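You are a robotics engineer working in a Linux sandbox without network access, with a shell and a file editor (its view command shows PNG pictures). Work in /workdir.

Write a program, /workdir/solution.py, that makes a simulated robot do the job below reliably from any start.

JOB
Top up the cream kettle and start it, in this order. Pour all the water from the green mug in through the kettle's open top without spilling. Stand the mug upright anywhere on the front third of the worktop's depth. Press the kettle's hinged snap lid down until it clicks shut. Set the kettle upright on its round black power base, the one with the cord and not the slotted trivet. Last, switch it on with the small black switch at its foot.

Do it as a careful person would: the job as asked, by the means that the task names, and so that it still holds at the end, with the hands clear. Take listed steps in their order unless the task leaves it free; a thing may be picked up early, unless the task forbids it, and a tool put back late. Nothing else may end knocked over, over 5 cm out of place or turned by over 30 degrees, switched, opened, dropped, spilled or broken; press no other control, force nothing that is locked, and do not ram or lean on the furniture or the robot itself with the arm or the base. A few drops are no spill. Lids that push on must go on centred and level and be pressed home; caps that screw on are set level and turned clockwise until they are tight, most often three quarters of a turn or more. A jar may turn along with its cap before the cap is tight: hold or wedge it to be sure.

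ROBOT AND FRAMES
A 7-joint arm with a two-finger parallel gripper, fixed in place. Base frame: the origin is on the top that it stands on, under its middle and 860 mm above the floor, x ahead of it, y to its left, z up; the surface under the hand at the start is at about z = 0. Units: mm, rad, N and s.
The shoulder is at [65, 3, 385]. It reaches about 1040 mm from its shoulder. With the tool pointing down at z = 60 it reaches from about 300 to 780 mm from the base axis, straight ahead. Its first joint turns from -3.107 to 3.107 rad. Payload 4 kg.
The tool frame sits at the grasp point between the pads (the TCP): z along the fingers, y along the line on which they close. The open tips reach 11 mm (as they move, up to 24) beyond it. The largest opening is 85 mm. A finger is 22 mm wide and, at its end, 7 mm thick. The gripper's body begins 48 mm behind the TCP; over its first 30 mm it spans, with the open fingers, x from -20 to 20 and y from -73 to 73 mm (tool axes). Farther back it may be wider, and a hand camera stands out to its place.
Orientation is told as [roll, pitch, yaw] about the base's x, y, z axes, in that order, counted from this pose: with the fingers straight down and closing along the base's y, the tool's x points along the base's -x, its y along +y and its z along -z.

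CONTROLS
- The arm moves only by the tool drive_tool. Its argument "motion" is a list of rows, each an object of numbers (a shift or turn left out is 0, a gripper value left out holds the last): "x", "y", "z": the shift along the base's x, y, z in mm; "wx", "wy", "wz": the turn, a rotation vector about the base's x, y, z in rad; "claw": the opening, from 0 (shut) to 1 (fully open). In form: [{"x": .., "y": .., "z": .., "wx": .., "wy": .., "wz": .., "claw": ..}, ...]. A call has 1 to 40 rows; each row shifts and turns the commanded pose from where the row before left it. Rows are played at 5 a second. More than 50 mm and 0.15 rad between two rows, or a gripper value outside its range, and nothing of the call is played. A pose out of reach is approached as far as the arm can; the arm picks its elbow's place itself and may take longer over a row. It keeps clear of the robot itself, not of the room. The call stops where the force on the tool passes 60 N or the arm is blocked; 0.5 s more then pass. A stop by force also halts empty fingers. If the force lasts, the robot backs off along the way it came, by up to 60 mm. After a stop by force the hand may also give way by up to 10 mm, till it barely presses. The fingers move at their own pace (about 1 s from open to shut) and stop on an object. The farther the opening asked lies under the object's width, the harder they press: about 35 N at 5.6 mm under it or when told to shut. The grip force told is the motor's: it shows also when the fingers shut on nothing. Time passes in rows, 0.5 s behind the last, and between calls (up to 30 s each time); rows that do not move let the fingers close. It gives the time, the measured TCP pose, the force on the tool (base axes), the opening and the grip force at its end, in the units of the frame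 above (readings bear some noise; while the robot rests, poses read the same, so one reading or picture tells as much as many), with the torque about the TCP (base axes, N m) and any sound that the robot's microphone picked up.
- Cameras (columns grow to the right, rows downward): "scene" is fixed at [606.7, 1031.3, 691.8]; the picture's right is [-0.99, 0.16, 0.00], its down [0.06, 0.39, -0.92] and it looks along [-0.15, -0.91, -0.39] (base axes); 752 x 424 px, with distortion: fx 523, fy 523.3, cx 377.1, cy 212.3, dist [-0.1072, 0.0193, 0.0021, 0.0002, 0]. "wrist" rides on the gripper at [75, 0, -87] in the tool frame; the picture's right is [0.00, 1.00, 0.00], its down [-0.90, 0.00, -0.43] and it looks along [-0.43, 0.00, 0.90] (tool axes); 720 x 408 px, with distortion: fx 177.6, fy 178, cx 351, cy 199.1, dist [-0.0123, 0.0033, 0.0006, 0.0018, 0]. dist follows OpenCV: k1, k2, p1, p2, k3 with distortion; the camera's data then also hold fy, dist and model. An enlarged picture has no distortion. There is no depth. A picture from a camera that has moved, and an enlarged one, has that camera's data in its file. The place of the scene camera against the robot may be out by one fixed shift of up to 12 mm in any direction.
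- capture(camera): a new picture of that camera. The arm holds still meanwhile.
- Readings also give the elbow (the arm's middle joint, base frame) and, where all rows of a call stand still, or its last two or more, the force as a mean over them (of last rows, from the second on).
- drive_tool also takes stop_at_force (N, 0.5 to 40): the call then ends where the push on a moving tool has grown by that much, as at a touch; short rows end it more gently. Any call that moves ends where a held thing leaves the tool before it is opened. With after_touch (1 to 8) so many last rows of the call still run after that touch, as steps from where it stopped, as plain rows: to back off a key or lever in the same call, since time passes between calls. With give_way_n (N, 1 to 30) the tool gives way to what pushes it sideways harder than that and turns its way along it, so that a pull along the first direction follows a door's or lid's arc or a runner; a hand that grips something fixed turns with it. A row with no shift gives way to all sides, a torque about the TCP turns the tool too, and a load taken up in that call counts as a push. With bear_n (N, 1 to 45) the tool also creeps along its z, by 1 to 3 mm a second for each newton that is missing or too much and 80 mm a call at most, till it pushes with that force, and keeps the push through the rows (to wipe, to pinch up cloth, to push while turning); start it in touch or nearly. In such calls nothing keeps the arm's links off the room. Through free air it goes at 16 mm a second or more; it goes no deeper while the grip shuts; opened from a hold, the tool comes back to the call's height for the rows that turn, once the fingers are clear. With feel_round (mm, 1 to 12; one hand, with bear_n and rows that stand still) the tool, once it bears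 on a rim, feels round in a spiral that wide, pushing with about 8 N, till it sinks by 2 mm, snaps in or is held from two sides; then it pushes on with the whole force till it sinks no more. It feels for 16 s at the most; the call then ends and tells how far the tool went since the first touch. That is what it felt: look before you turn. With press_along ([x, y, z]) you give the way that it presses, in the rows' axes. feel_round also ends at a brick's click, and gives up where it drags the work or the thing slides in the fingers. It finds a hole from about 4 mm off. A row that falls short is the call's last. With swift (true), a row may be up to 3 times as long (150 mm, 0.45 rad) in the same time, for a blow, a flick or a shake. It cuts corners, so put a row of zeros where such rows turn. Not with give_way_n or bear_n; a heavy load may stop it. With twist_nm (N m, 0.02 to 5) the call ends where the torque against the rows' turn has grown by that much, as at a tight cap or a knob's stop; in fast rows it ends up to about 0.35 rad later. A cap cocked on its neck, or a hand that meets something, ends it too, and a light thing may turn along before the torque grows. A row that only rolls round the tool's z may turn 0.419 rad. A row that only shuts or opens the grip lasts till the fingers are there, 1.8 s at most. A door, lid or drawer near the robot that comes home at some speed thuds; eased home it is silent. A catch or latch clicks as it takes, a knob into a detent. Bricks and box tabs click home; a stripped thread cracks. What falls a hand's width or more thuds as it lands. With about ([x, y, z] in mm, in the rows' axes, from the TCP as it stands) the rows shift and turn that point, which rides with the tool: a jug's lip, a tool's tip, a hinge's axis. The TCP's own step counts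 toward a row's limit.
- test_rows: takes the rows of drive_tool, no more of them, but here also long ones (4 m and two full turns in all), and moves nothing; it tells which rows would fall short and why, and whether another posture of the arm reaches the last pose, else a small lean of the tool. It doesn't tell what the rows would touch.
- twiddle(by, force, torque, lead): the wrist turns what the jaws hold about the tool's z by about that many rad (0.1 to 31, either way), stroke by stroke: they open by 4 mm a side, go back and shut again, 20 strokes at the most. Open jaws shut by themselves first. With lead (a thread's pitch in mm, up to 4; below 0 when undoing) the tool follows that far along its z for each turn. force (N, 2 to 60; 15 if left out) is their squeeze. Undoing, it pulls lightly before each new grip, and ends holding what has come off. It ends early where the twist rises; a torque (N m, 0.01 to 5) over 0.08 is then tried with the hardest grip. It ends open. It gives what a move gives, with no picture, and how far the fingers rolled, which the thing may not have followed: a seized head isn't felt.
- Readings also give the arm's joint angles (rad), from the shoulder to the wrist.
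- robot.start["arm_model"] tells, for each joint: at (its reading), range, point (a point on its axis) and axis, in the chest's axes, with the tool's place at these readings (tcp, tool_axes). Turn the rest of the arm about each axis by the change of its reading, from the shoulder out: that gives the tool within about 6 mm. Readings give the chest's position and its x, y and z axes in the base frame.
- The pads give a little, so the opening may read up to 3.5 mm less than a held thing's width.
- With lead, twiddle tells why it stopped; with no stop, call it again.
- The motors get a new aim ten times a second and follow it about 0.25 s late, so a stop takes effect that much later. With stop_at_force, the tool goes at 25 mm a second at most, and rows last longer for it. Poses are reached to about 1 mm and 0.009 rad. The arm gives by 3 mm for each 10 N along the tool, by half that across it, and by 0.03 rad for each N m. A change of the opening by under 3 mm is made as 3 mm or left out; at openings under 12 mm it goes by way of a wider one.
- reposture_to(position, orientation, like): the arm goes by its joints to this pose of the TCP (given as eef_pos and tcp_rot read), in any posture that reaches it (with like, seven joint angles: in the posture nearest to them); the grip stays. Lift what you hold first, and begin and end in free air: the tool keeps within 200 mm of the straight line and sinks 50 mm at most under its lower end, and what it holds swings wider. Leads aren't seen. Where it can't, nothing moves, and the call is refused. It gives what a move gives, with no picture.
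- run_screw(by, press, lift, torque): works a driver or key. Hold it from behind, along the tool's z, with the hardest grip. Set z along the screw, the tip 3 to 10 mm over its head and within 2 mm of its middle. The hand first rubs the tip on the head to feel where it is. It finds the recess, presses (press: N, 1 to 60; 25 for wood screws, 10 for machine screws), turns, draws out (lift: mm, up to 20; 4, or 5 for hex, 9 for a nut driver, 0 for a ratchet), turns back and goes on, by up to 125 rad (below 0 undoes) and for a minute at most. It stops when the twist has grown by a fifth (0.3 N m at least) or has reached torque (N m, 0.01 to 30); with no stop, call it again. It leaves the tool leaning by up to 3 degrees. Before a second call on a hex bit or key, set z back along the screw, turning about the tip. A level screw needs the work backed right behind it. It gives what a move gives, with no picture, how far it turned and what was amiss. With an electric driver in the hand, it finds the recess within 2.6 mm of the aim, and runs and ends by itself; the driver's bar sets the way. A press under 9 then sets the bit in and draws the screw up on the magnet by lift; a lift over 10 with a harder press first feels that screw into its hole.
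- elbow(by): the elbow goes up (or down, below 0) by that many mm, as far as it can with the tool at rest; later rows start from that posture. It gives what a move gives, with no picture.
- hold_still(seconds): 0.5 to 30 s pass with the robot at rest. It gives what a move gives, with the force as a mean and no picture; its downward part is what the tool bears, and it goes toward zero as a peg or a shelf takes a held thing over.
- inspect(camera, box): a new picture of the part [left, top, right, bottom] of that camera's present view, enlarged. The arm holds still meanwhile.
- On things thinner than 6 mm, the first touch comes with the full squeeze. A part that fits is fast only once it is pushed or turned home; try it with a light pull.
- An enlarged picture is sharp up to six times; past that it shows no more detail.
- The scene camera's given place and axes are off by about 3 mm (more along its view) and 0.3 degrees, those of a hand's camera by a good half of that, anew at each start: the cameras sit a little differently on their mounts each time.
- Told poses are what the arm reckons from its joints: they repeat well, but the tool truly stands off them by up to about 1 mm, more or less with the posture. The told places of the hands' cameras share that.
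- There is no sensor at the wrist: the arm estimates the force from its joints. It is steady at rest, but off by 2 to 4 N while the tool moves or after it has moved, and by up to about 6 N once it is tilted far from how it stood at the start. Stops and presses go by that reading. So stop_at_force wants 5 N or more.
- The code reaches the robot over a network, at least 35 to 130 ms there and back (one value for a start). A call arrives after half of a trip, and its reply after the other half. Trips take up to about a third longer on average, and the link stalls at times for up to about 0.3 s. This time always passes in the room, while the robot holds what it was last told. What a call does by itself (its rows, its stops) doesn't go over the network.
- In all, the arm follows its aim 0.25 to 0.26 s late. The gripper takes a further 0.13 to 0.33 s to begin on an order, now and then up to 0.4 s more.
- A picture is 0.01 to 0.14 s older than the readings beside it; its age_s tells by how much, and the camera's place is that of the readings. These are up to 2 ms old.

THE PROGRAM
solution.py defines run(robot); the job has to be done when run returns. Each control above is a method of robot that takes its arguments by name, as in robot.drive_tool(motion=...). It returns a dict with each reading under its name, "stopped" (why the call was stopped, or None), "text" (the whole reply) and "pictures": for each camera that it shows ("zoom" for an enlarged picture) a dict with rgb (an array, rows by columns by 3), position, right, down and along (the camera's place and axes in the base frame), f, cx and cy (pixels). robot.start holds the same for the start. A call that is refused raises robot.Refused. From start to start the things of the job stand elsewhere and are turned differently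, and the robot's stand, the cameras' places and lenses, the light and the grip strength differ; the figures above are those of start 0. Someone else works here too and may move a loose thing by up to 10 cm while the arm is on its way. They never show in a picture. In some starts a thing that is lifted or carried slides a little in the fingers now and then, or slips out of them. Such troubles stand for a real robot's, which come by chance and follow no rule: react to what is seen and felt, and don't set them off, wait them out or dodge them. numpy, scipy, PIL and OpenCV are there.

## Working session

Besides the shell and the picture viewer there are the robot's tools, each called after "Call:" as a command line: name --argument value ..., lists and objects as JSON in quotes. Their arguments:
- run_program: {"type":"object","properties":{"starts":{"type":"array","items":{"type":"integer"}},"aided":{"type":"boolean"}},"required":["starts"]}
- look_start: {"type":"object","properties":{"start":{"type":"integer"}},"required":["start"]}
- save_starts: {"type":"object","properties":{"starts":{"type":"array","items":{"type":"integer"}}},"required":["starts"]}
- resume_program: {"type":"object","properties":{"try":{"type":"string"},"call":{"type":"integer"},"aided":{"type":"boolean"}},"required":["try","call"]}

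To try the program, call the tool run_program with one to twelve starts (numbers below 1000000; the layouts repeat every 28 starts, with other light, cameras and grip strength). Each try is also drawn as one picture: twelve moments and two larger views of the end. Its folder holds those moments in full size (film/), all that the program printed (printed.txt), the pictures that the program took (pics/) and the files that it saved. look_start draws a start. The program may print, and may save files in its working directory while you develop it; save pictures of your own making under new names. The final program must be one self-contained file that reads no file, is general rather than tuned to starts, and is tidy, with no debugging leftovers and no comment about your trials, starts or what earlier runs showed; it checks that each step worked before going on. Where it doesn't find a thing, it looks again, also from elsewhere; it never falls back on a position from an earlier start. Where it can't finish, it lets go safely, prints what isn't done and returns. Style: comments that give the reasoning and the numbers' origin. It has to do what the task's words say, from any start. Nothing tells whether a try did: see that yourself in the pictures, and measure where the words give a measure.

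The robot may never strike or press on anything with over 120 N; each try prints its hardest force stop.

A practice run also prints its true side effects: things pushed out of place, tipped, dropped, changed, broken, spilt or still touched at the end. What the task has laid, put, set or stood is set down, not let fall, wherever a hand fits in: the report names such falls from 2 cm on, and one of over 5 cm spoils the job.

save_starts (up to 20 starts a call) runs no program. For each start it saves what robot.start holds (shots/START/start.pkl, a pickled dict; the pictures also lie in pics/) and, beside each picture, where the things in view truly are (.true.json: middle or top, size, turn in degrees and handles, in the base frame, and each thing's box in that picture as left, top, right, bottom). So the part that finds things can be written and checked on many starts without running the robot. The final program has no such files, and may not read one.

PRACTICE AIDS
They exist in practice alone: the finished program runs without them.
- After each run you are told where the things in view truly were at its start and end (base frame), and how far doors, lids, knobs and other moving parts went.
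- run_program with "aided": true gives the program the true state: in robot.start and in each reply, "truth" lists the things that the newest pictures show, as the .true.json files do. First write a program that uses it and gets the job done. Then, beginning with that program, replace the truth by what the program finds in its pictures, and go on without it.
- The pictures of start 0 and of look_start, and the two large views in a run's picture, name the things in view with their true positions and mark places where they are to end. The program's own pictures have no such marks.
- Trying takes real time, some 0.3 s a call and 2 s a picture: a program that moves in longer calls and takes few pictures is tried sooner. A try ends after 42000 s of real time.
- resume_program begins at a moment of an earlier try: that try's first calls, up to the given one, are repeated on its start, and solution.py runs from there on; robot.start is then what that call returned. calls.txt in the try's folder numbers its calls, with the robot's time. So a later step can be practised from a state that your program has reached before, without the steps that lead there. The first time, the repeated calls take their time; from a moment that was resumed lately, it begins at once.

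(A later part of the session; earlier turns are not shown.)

```bash
cd /workdir && cat src/a_head.py src/b_shapes.py src/c_arm.py
```

```text
"""Top up the kettle from the mug, shut its lid, set it on its base and switch it on.

The program finds the worktop's corner, the mug, the kettle and the base by fitting
their shapes to its pictures. For each step it lists many ways to do it, plays them
through on a model of the arm and the room, and takes the one with the most room to
spare. It looks again just before each touch and checks each step after it.

Units are mm, rad and N. A pose is a 4 x 4 matrix in the base frame; most functions
take stacks of poses or points, so that many ways are weighed at once.
"""
from collections import namedtuple
from contextlib import suppress
from functools import cache
from itertools import product

import cv2
import numpy as np
from scipy import ndimage
from scipy.sparse.csgraph import dijkstra
from scipy.spatial.transform import Rotation

EX, EY, UP = np.eye(3)
DEG = np.pi / 180
RANDOM = np.random.default_rng(0)


class Trouble(Exception):
    """A step can't go on as it was planned."""


# ---------------------------------------------------------------- poses

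def unit(v):
    v = np.asarray(v, float)
    return v / np.maximum(np.linalg.norm(v, axis=-1, keepdims=True), 1e-12)


def times(amount, v):
    """Vectors v scaled by a stack of amounts."""
    return np.asarray(amount, float)[..., None] * v


def heading(angle):
    return times(np.cos(angle), EX) + times(np.sin(angle), EY)


def bearing(v):
    return np.arctan2(v[..., 1], v[..., 0])


def wrapped(angle):
    return (angle + np.pi) % (2 * np.pi) - np.pi


def turned(v):
    """The matrix of a rotation vector (Rodrigues)."""
    v = np.asarray(v, float)
    half = np.linalg.norm(v, axis=-1)[..., None, None] / (2 * np.pi)
    k = np.cross(np.eye(3), v[..., None, :])
    return np.eye(3) + np.sinc(2 * half) * k + 0.5 * np.sinc(half) ** 2 * (k @ k)


def turn_vector(r):
    """The rotation vector of a matrix, for turns short of a half turn."""
    sine = (r - np.swapaxes(r, -1, -2))[..., [2, 0, 1], [1, 2, 0]] / 2
    cosine = (np.trace(r, axis1=-2, axis2=-1) - 1) / 2
    return times(np.arctan2(np.linalg.norm(sine, axis=-1), cosine), unit(sine))


def pose(place=(0, 0, 0), axes=np.eye(3)):
    place = np.asarray(place, float)
    t = np.zeros(np.broadcast_shapes(place.shape[:-1], axes.shape[:-2]) + (4, 4))
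    t[..., :3, :3], t[..., :3, 3], t[..., 3, 3] = axes, place, 1
    return t


def place_of(t):
    return t[..., :3, 3]


def yaw_of(t):
    return bearing(t[..., 0])


def tilt_of(t):
    return np.arccos(np.clip(t[..., 2, 2], -1, 1))


def inverse(t):
    back = np.swapaxes(t[..., :3, :3], -1, -2)
    return pose(-(back @ t[..., :3, 3:])[..., 0], back)


def carried(t, points):
    """Points (..., n, 3) of a frame t, told in the frame that t is told in."""
    return points @ np.swapaxes(t[..., :3, :3], -1, -2) + t[..., None, :3, 3]


def upright(place, yaw):
    return pose(place, turned(times(yaw, UP)))


def aimed(place, z, x):
    """A pose with its z along z and its x as near to x as can be."""
    z = unit(z)
    y = unit(np.cross(z, x))
    return pose(place, np.stack(np.broadcast_arrays(np.cross(y, z), y, z), -1))


def about(point, v):
    """The motion that turns by the rotation vector v about a point."""
    return pose(point, turned(v)) @ pose(-np.asarray(point, float))


def raised(t, by):
    return pose(times(by, UP)) @ t


def backed(t, by):
    """A tool pose drawn back along the fingers."""
    return t @ pose(times(by, -UP))


def gap_between(a, b):
    """The shift and the turn that lead from pose a to pose b."""
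    return (place_of(b) - place_of(a),
            turn_vector(b[..., :3, :3] @ np.swapaxes(a[..., :3, :3], -1, -2)))


def part_way(a, b, share):
    shift, turn = gap_between(a, b)
    return pose(place_of(a) + times(share, shift), turned(times(share, turn)) @ a[..., :3, :3])


def chain(*keys, steps=1):
    """Stacks of key poses joined to paths (ways, poses, 4, 4), in straight steps."""
    keys = np.broadcast_arrays(*[k.reshape(-1, 4, 4) for k in keys])
    path = [part_way(a, b, (i + 1) / steps) for a, b in zip(keys, keys[1:]) for i in range(steps)]
    return np.stack([keys[0]] + path, 1)


def choices(*options):
    """All combinations of the options, as one array for each."""
    return np.array(list(product(*options)), float).T


# ---------------------------------------------------------------- shapes
# The sizes of the things and the furniture were measured in enlarged pictures. A thing's
# frame is at the middle of its foot, with z up and x toward its handle.

MUG_RADIUS, MUG_HEIGHT = 39.0, 95.0
MUG_HANDLE = np.array([[38, 0, 78.7], [55, 0, 82], [69, 0, 72], [73, 0, 55], [67, 0, 37],
                       [55, 0, 23.7], [38, 0, 21]])  # the middle line of its loop
MUG_HANDLE_RADIUS = 5.5

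KETTLE_HEIGHT, KETTLE_FOOT, KETTLE_RIM = 196.0, 78.0, 62.0  # height, radii
KETTLE_HANDLE = np.array([[60, 0, 177.4], [101, 0, 180.3], [115.6, 0, 172.5], [121.8, 0, 157],
                          [127, 0, 71], [120.4, 0, 52], [106, 0, 41.7], [73, 0, 36]])
KETTLE_HANDLE_RADIUS = 12.0
SPOUT = np.array([[-54, 0, 170], [-69, 0, 188]], float)
HINGE = np.array([61.5, 0, 199])
LID_OPEN, LID_AJAR = 82 * DEG, 3 * DEG  # standing open; lying on its catch
LID_RADIUS, LID_FRONT = 61.0, -46.0  # a disc with its front cut off for the spout
KNOB, KNOB_RADIUS = np.array([-13, 0, 230.0]), 13.0  # the middle of its top, lid shut
SWITCH_YAW = -60 * DEG
SWITCH_PIVOT, SWITCH_TRAVEL = np.array([72, 0, 22.0]), 14 * DEG
PADDLE_MIDDLE, PADDLE_HALF = np.array([111.5, 0, 22]), np.array([14, 13, 4.0])
PRESS_POINT = np.array([115, 0, 26.0])

BASE_RADIUS, BASE_RIM, BASE_SEAT = 89.5, 23.0, 17.0  # radius, heights

# The room's frame is at the worktop's corner between its front edge and the side wall,
# with x along that edge toward the wall and y out to the front.
DEPTH = 750.0
CLUTTER, ROUND = 110.0, 35.0  # the height of the food behind the front third, and its rounding
FLAT = 18.0  # the height of the board and the trivet
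FAR = 5000.0
ROOM_BOXES = np.array([
    [[20, -FAR, -FAR], [FAR, FAR, FAR]],  # side wall
    [[-FAR, -FAR, -FAR], [FAR, -755, FAR]],  # back wall
    [[-FAR, -FAR, 540], [-340, -570, 700]],  # shelf with what stands on it
    [[-490, -FAR, 410], [-450, -600, 560]],  # its bracket
    [[-322, -FAR, 20], [-274, -714, 185]],  # plug and hanging cord
    [[-65, 135, 195], [FAR, 700, 250]],  # towel rail
    [[-160, 220, 650], [FAR, 360, 890]],  # lamp
    [[-FAR, -FAR, 0], [-1050, -400, 280]],  # bottles
], float)
PLUG = np.array([-296, -722, 127.0])  # where the base's cord leaves it
UNSEEN = np.array([[-450, -300, 0], [0, 0, 310.0]])  # kept clear of till the kettle is found
STAND_BOXES = np.array([  # base frame
    [[-110, -135, 0], [135, 232, 102]],  # plate
    [[-102, 135, 0], [-22, 215, 760]],  # post
    [[-100, 120, 750], [25, 230, 910]],  # its head
], float)


def to_box(p, low, high):
    d = np.maximum(low - p, p - high)
    return np.linalg.norm(np.maximum(d, 0), axis=-1) + np.minimum(d.max(-1), 0)


def to_slab(side, z, low, high):
    """Distance to an upright solid, from the distance to its side and the height."""
    ends = np.maximum(low - z, z - high)
    return (np.hypot(np.maximum(side, 0), np.maximum(ends, 0))
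            + np.minimum(np.maximum(side, ends), 0))


def to_line(p, corners):
    best = np.inf
    for a, b in zip(corners, corners[1:]):
        share = np.clip((p - a) @ (b - a) / ((b - a) @ (b - a)), 0, 1)
        best = np.minimum(best, np.linalg.norm(p - a - times(share, b - a), axis=-1))
    return best


def ring(radius, z, count, middle=(0, 0, 0)):
    return radius * heading(np.arange(count) * 2 * np.pi / count) + z * UP + middle


def balls(points, radius):
    points = np.asarray(points, float).reshape(-1, 3)
    return np.column_stack([points, np.full(len(points), radius)])


def kettle_radius(z):
    return np.interp(z, [20, KETTLE_HEIGHT - 6], [KETTLE_FOOT, KETTLE_RIM])


def lid_frame(angle):
    return about(HINGE, times(angle, EY))


def switch_frame(angle=0.0):
    return upright((0, 0, 0), SWITCH_YAW) @ about(SWITCH_PIVOT, times(angle, EY))


def to_mug(p):
    body = to_slab(np.hypot(p[..., 0], p[..., 1]) - MUG_RADIUS, p[..., 2], 0, MUG_HEIGHT)
    return np.minimum(body, to_line(p, MUG_HANDLE) - MUG_HANDLE_RADIUS)


def to_lid(p, angle):
    p = carried(inverse(lid_frame(angle)), p)
    side = np.maximum(np.hypot(p[..., 0], p[..., 1]) - LID_RADIUS, LID_FRONT - p[..., 0])
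    dome = KETTLE_HEIGHT + 7 + np.clip(-0.3 * side, 0, 12)
    knob = np.hypot(p[..., 0] - KNOB[0], p[..., 1]) - KNOB_RADIUS
    return np.minimum(to_slab(side, p[..., 2], KETTLE_HEIGHT, dome),
                      to_slab(knob, p[..., 2], KNOB[2] - 11, KNOB[2]))


def to_kettle_body(p):
    side = np.hypot(p[..., 0], p[..., 1]) - kettle_radius(p[..., 2])
    return np.minimum.reduce([to_slab(side, p[..., 2], 0, KETTLE_HEIGHT), to_line(p, SPOUT) - 9,
                              to_line(p, KETTLE_HANDLE) - KETTLE_HANDLE_RADIUS])


def to_switch(p):
    p = carried(inverse(switch_frame()), p)
    return to_box(p, PADDLE_MIDDLE - PADDLE_HALF, PADDLE_MIDDLE + PADDLE_HALF)


# Balls (x, y, z, radius) that stand for a thing while it is carried.
MUG_BALLS = np.vstack([balls(ring(MUG_RADIUS - 5, z, 14), 5) for z in (4, 26, 48, 70, 91)]
                      + [balls(MUG_HANDLE, MUG_HANDLE_RADIUS)])
KETTLE_JUTS = np.vstack([  # handle and switch
    balls(KETTLE_HANDLE[1:-1], KETTLE_HANDLE_RADIUS),
    balls(carried(switch_frame(), PADDLE_MIDDLE + [[9, -9, 0], [9, 9, 0]]), 5)])
KETTLE_BALLS = np.vstack([balls(ring(kettle_radius(z) - 12, z, 12), 12) for z in (12, 100, 190)]
                         + [KETTLE_JUTS, balls(SPOUT, 9), balls(KNOB, 10)])

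FULL_OPENING = 85.0
FINGER_WIDTH = 22.0


def knuckle(opening):
    """(y, z) of a finger's joint: it swings on a link of 57.5 mm about (13, -77.5)."""
    y = opening / 2 + 7.7
    return np.array([y, -77.5 + np.sqrt(57.5 ** 2 - (y - 13) ** 2)])


def tip_reach(opening):
    """How far the tips stand beyond the TCP: 11 mm when open, 24 mm when shut."""
    return knuckle(opening)[1] + 44.5


def finger_balls(opening):
    joint = knuckle(opening)
    outer = joint + [18, -6.5]
    swing = np.arcsin((knuckle(FULL_OPENING)[0] - 13) / 57.5) - np.arcsin((joint[0] - 13) / 57.5)
    crank = np.array([30.6, -83.5]) + 31.7 * np.array([np.cos(swing - 0.12), np.sin(swing - 0.12)])
    parts = [(np.linspace([opening / 2 + 4, joint[1] + 11], [opening / 2 + 4, joint[1] + 40.5], 4),
              7, 4),  # pad
             ([joint + [1, 12], joint + [8, 2]], 6, 7),  # its back
             (np.linspace(joint, [13, -77.5], 4)[:3], 12.5, 7),  # inner link
             (np.linspace(outer, crank, 4), 7, 7)]  # outer link
    return np.vstack([balls([(sx * x, sy * y, z) for y, z in line], radius)
                      for line, x, radius in parts for sx in (-1, 1) for sy in (-1, 1)])


PALM_BALLS = np.vstack([
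    balls([(x, y, -58) for x in (-9, 9) for y in (-15, 0, 15)], 10),
    balls([(0, y, -78) for y in (-18, 18)], 21),
    balls([(0, 0, z) for z in (-112, -140, -170, -200, -235)], 42),  # the wrist's barrel
    balls([(-38, y, z) for y in (-10, 10) for z in (-90, -113)], 18),  # the box on its back
    balls([(82, 0, -99)], 24), balls([(56, 0, -116)], 11),  # camera and stalk
    balls([(57, y, -148) for y in (-25, 0, 25)], 27)])  # the housing behind them


def hand_balls(opening):
    return np.vstack([finger_balls(opening), PALM_BALLS])


def least_gap(distance, frames, parts):
    """How near balls that ride on each of the frames come to a shape."""
    return (distance(carried(frames, parts[..., :3])) - parts[..., 3]).min(-1)


class World:
    """Where things are known to be, and how far points are from them."""

    def __init__(self):
        self.room = self.mug = self.kettle = self.base = None
        self.lid = LID_OPEN
        self.tall = None  # a function: how far points are, sideways, from tall things near the base

    def but(self, **changes):
        other = World()
        other.__dict__.update(self.__dict__, **changes)
        return other

    def plug(self):
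        return carried(self.room, PLUG[None])[0]

    def on_front_third(self, thing, radius):
        return abs(place_of(inverse(self.room) @ thing)[1] + DEPTH / 6) < DEPTH / 6 - radius

    def to_kettle(self, p, skip):
        d = to_kettle_body(p)
        if "lid" not in skip:
            d = np.minimum(d, to_lid(p, self.lid))
        return d if "switch" in skip else np.minimum(d, to_switch(p))

    def to_clutter(self, p):
        """All behind the front third counts as taken, but for what was seen to be low. Around
        a mug or kettle that reaches into it, there is room as far back as that thing goes."""
        def to_back(q):
            return carried(inverse(self.room), q)[..., 1] + DEPTH / 3

        side = back = to_back(p)
        for thing, parts, around in ((self.mug, MUG_BALLS, 110), (self.kettle, KETTLE_BALLS, 170)):
            if thing is not None:
                reach = np.clip(12 - least_gap(to_back, thing, parts), 0, 130)
                out = np.linalg.norm((p - place_of(thing))[..., :2], axis=-1)
                side = np.maximum(side, np.minimum(back + reach, around - out))
        low = to_slab(side, p[..., 2], -FAR, FLAT)
        if self.tall is not None:
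            side = np.maximum(side, self.tall(p))
        return np.minimum(low, to_slab(side + ROUND, p[..., 2], -FAR, CLUTTER - ROUND) - ROUND)

    def distance(self, points, skip=()):
        p = points.reshape(-1, 3)
        d = np.full(len(p), 150.0)  # farther than this is all the same

        def meet(near, shape):
            d[near] = np.minimum(d[near], shape(p[near]))

        for boxes, at in ((STAND_BOXES, p), (ROOM_BOXES, carried(inverse(self.room), p))):
            for low, high in boxes:
                near = ((at > low - 150) & (at < high + 150)).all(-1)
                d[near] = np.minimum(d[near], to_box(at[near], low, high))
        if self.kettle is None:
            d = np.minimum(d, to_box(at, *UNSEEN))
        if "top" not in skip:
            d = np.minimum(d, to_slab(at[:, 1], p[:, 2], -FAR, 0))
        if "clutter" not in skip:
            meet(p[:, 2] < CLUTTER + 150, self.to_clutter)
        for name, shape, reach in (("mug", to_mug, 180),
                                   ("kettle", lambda q: self.to_kettle(q, skip), 280)):
            frame = getattr(self, name)
            if frame is not None and name not in skip:
                near = np.linalg.norm(p - place_of(frame) - 0.5 * reach * UP, axis=-1) < reach
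                meet(near, lambda q: shape(carried(inverse(frame), q)))
        return d.reshape(points.shape[:-1])


# ---------------------------------------------------------------- the arm and its plans

# The weights (N) of upper arm, forearm and hand in an arm of this build, how many joints bear
# each, and what the motors hold (N mm) by this reckoning. Beyond that the arm sinks.
LINK_WEIGHTS, BORNE_BY = [23.0, 16.0, 21.0], np.array([3, 5, 7, 7])
STRENGTH = np.array([36.0] * 4 + [8.3] * 3) * 1000


class Arm:
    """Kinematics from the arm's own model, for stacks of joint angles."""

    def __init__(self, start):
        model = start["arm_model"]
        chest = pose(start["chest position"], np.array(start["chest axes"]).T)
        self.at, self.limits = np.array(model["at"]), np.array(model["range"])
        self.points = carried(chest, np.array(model["point"]))
        self.axes = unit(np.array(model["axis"]) @ chest[:3, :3].T)
        x, _, z = np.array(model["tool_axes"])
        self.tool = chest @ aimed(model["tcp"], z, x)
        self.shoulder = self.points[1]
        elbow, wrist = self.points[3], self.points[5]
        self.reach = np.linalg.norm(elbow - self.shoulder) + np.linalg.norm(wrist - elbow)
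        self.wrist = carried(inverse(self.tool), wrist[None])

    def forward(self, q):
        """The tool's pose, and a point on each joint's axis with that axis."""
        turns = turned(times(q - self.at, self.axes))
        r, shift, points, axes = np.eye(3), np.zeros(q.shape[:-1] + (3,)), [], []
        for i in range(7):
            points.append(r @ self.points[i] + shift)
            r = r @ turns[..., i, :, :]
            axes.append(r @ self.axes[i])
            shift = points[-1] - r @ self.points[i]
        return pose(shift, r) @ self.tool, np.stack(points, -2), np.stack(axes, -2)

    def solve(self, q, goal, rounds):
        """Steps of least joint motion toward a pose, which is how the arm itself moves.
        Gives the angles and whether they reach the pose."""
        for i in range(rounds + 1):
            tool, points, axes = self.forward(q)
            shift, turn = gap_between(tool, goal)
            miss = np.concatenate([shift / 1000, turn], -1)
            if i == rounds:
                return q, np.abs(miss).max(-1) < 0.002
            j = np.concatenate([np.cross(axes, place_of(tool)[..., None, :] - points) / 1000,
                                axes], -1)
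            gram = np.swapaxes(j, -1, -2) @ j + 1e-5 * np.eye(6)
            step = (j @ np.linalg.solve(gram, miss[..., None]))[..., 0]
            step /= np.maximum(1, np.abs(step).max(-1, keepdims=True) / 0.5)
            q = np.clip(q + step, *self.limits.T)

    def postures(self, goals):
        """One posture for each goal, from a random elbow-up guess."""
        wrist = carried(goals, self.wrist)[:, 0] - self.shoulder
        swing = RANDOM.uniform(-1.45, 1.45, len(goals))
        q = np.array([0, 0.6, 0, 1.4, 0, 0.8, 0]) + RANDOM.uniform(-1, 1, (len(goals), 7)) * [
            0, 0.3, 0, 0.3, 2.0, 1.0, 2.6]
        q[:, 1] += 0.35 * swing ** 2
        q[:, 0], q[:, 2] = bearing(wrist) + 0.7 * swing, 1.2 * swing
        q, reached = self.solve(q, goals, 20)
        return q, reached & (q[:, 1] > -0.3)  # not those that reach over the back

    def spare_angle(self, q):
        return np.minimum(q - self.limits[:, 0], self.limits[:, 1] - q).min(-1)

    def in_reach(self, tools):
        """A quick test by the wrist's distance; the folded elbow leaves it 245 mm out."""
        d = np.linalg.norm(carried(tools, self.wrist)[..., 0, :] - self.shoulder, axis=-1)
        return (d < self.reach - 8) & (d > 255)

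    def strain(self, q, weight, centre):
        """The largest share of its strength that a motor needs for the arm and a load."""
        tool, points, axes = self.forward(q)
        shoulder, elbow, wrist = (points[..., i, :] for i in (1, 3, 5))
        lumps = (shoulder + 0.57 * (elbow - shoulder), elbow + 0.6 * (wrist - elbow),
                 wrist + 146 * tool[..., :3, 2], centre)
        torque = sum(times(w, np.arange(7) < joints) * np.cross(lump[..., None, :] - points, axes)[..., 2]
                     for lump, w, joints in zip(lumps, LINK_WEIGHTS + [weight], BORNE_BY))
        return (np.abs(torque) / STRENGTH).max(-1)

    def clearance(self, q, world):
        """How near the links come to the room, and the hand to the links."""
        tool, points, _ = self.forward(q)
        shoulder, elbow, wrist = (points[..., i, None, :] for i in (1, 3, 5))
        upper = shoulder + times(np.linspace(0, 1, 6), elbow - shoulder)
        fore = elbow + times(np.linspace(0.2, 1, 5), wrist - elbow)
        # The links are 90 mm thick; the housings of their joints stand out sideways.
        radii = np.array([55, 58, 65, 70, 62, 55, 50, 52, 60])
        room = (world.distance(np.concatenate([upper[..., 2:, :], fore], -2)) - radii).min(-1)
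        column = self.shoulder - times([0, 80, 160, 240], UP)
        own = np.concatenate([upper[..., 1:4, :], np.broadcast_to(column, q.shape[:-1] + (4, 3))], -2)
        hand = carried(tool, np.array([[0, 0, 0], [0, 0, -70], [40, 0, -125], [0, 0, -220.0]]))
        apart = np.linalg.norm(hand[..., None, :] - own[..., None, :, :], axis=-1).min((-1, -2))
        return np.minimum(room, apart - 130)


# A stretch of a plan: paths of the tool (ways, poses, 4, 4), the fingers' opening, the
# clearance that it needs, what the hand may touch, and what it carries as (its balls, its
# pose in the tool's frame for each way, what it may touch), and how much that weighs.
Leg = namedtuple("Leg", "path opening margin touch load weight", defaults=(15.0, (), None, 0.0))
Plan = namedtuple("Plan", "index paths posture cost")

ARM_MARGIN = 12.0
JOINT_MARGIN = 0.16  # nearer to a joint's end the arm leaves the path of least motion


def spare_room(arm, world, legs, strict=1.0):
    """For each way, the least clearance that hand and load have beyond each leg's margin.
    The legs' ends come first, since most ways fail there."""
    spare = np.where(np.all([arm.in_reach(leg.path).all(1) for leg in legs], 0), np.inf, -1)
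    for part, leg in product((np.s_[-1:], np.s_[:-1]), legs[::-1]):
        live = spare > 0
        path = leg.path[live, part]
        if not path.size:
            continue
        room = least_gap(lambda p: world.distance(p, leg.touch), path, hand_balls(leg.opening))
        if leg.load:
            parts, held, touch = leg.load
            path = path @ np.broadcast_to(held, (len(live), 4, 4))[live, None]
            room = np.minimum(room, least_gap(lambda p: world.distance(p, touch), path, parts))
        spare[live] = np.minimum(spare[live], room.min(-1) - strict * leg.margin)
    return spare


def arm_cost(arm, world, legs, ways, q, strict):
    """Follows these ways of the legs from the postures q. The cost grows as joints near their
    ends or their strength, as links near the room, and where joints must race; it is endless
    where a way can't be gone."""
    path = np.concatenate([leg.path for leg in legs], 1)[ways]
    cost = np.full(len(q), np.inf)
    live, angles = np.arange(len(q)), q[:, None]
    for i in range(path.shape[1]):
        q, fine = arm.solve(angles[:, -1], path[live, i], 3)
        fine &= (arm.spare_angle(q) > strict * JOINT_MARGIN) & (np.abs(q - angles[:, -1]).max(1) < 0.7)
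        live, angles = live[fine], np.concatenate([angles, q[:, None]], 1)[fine]
        if not len(live):
            return cost
    joints = arm.spare_angle(angles).min(1)
    race = np.abs(np.diff(angles, axis=1)).max((1, 2))
    angles = angles[:, 1:]
    room = arm.clearance(angles, world).min(1)
    weight = np.concatenate([np.full(leg.path.shape[1], leg.weight) for leg in legs])
    loads = np.concatenate([leg.path @ leg.load[1][..., None, :, :] if leg.load else leg.path
                            for leg in legs], 1)
    strain = arm.strain(angles, weight, place_of(loads[ways[live]] @ pose(60 * UP)))
    # A straight wrist whose hinge lies in the arm's plane is locked: to tip the tool a little
    # the whole elbow has to swing, and under a load that can overtax the shoulder.
    lock = np.maximum(0.7 - np.hypot(np.sin(angles[..., 5]), np.cos(angles[..., 4])), 0)
    strain, lock = strain.max(1), (lock * strain).max(1)
    cost[live] = np.where((room > ARM_MARGIN) & (strain < 1.04 - 0.04 * strict), 0, np.inf) + (
        2 * np.maximum(0.45 - joints, 0) + np.maximum(50 - room, 0) / 60 + 12 * lock ** 2
        + 2 * np.maximum(race - 0.4, 0) + np.maximum((strain - 0.88) / 0.11, 0) ** 2)
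    return cost


def best_way(arm, world, ways, posture=None, near=None, patience=16):
    """The cheapest way that hand and arm can go, or None. `ways` are their costs and a
    function that gives the legs of some of them. The way begins in the given posture, or
    else in the one that suits it best, with a small preference for those near to `near`."""
    cost, legs_of = ways
    order = np.argsort(cost + RANDOM.uniform(0, 0.05, len(cost)))[:np.isfinite(cost).sum()]
    # Once the arm is on a way, half the margins will do, since things have been measured anew.
    best, strict, roomy = (None, 1, 10) if posture is None else (None, 0.5, 18)
    while patience and len(order) and not (best and best.cost < cost[order[0]] + 0.2):
        pool, total = order[:0], np.zeros(0)
        while len(order) and len(pool) < 24:
            batch, order = order[:60], order[60:]
            room = spare_room(arm, world, legs_of(batch), strict)
            pool = np.r_[pool, batch[room > 0]]
            total = np.r_[total, (cost[batch] + np.maximum(1 - room / roomy, 0) ** 2 * roomy / 25)[room > 0]]
        if not len(pool):
            break
        patience -= 1
        legs = legs_of(pool)
        if posture is None:
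            tried = np.repeat(np.arange(len(pool)), max(8, 200 // len(pool)))
            q, fine = arm.postures(legs[0].path[tried, 0])
        else:
            tried = np.arange(len(pool))
            q, fine = arm.solve(np.tile(posture, (len(pool), 1)), legs[0].path[:, 0], 6)
        tried, q = tried[fine], q[fine]
        total = total[tried] + arm_cost(arm, world, legs, tried, q, strict)
        if near is not None:
            total += 0.02 * np.abs(q - near).sum(1)
        if total.min(initial=np.inf) < (best.cost if best else np.inf):
            i = np.argmin(total)
            best = Plan(pool[tried[i]], [leg.path[tried[i]] for leg in legs], q[i], total[i])
    return best


def find_route(arm, world, start, goal, opening):
    """Postures from start to goal with straight, clear joint moves between them. The stops
    to choose from are retreats from both ends, postures with the hand in the free air ahead,
    and random ones between those. A move is only checked once the shortest route wants it."""
    hand, ends = hand_balls(opening), np.array([start, goal])

    def room(q):
        return np.minimum(arm.clearance(q, world), least_gap(world.distance, arm.forward(q)[0], hand))

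    def clear(a, b):
        q = np.linspace(a, b, 2 + int(np.abs(a - b).sum() / 0.04))
        # 30 mm to spare, but near the route's ends, which may be closer to things.
        need = (end_room[:, None] - 4 + 40 * np.abs(q - ends[:, None]).max(-1)).min(0)
        return (room(q) > np.minimum(need, 30)).all()

    end_room = room(ends)
    if clear(start, goal):
        return ends
    end, up, back = choices([0, 1], [0, 70, 150, 260, 380], [0, 60, 120])
    retreats = ends[end.astype(int)]
    retreats = arm.solve(retreats, raised(backed(arm.forward(retreats)[0], back), up), 8)[0]
    retreats = retreats[room(retreats) > end_room[end.astype(int)]]
    # With the upper arm upright, the first and third joints can unwind against each other.
    shoulders = [(start[0] + by, 0, start[2] + by) for by in (-0.9, 0, 0.9)]
    ahead = np.array([[*shoulder, 1.45, q[4], np.clip(q[5], -1.4, 1.4), q[6]]
                      for shoulder in shoulders + [(0, 0, 0), (-0.5, 0.3, 0), (0.5, 0.3, 0)]
                      for q in (start, ends.mean(0), goal)])
    for spread in (0.2, 0.4, 0.7, 1.0):
        a, b = (group[RANDOM.integers(0, len(group), 400)]
                for group in (np.vstack([ends, retreats]), np.vstack([ends, ahead])))
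        stops = a + RANDOM.uniform(0, 1, (400, 1)) * (b - a)
        stops += RANDOM.normal(size=stops.shape) * RANDOM.uniform(0, spread, (400, 1))
        stops = np.vstack([ahead, stops])
        fine = (arm.spare_angle(stops) > JOINT_MARGIN) & (room(stops) > 42)
        stops = np.vstack([ends, retreats, stops[fine][:80]])
        length = np.linalg.norm((stops[:, None] - stops) * [1, 1, 0.7, 0.8, 0.5, 0.6, 0.3], axis=-1)
        length = length ** 1.3 + 0.25
        passed = set()
        for _ in range(400):
            total, before = dijkstra(length, indices=0, return_predecessors=True)
            if np.isinf(total[1]):
                break
            route = [1]
            while route[0]:
                route.insert(0, before[route[0]])
            for i, j in zip(route, route[1:]):
                if (i, j) not in passed and not clear(stops[i], stops[j]):
                    length[i, j] = length[j, i] = np.inf
                    length[[i, j]] += 0.04  # so that the search turns from stops that lead nowhere
                    break
                passed.add((i, j))
            else:
                return stops[route]
    raise Trouble("there is no clear route for the arm")
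```

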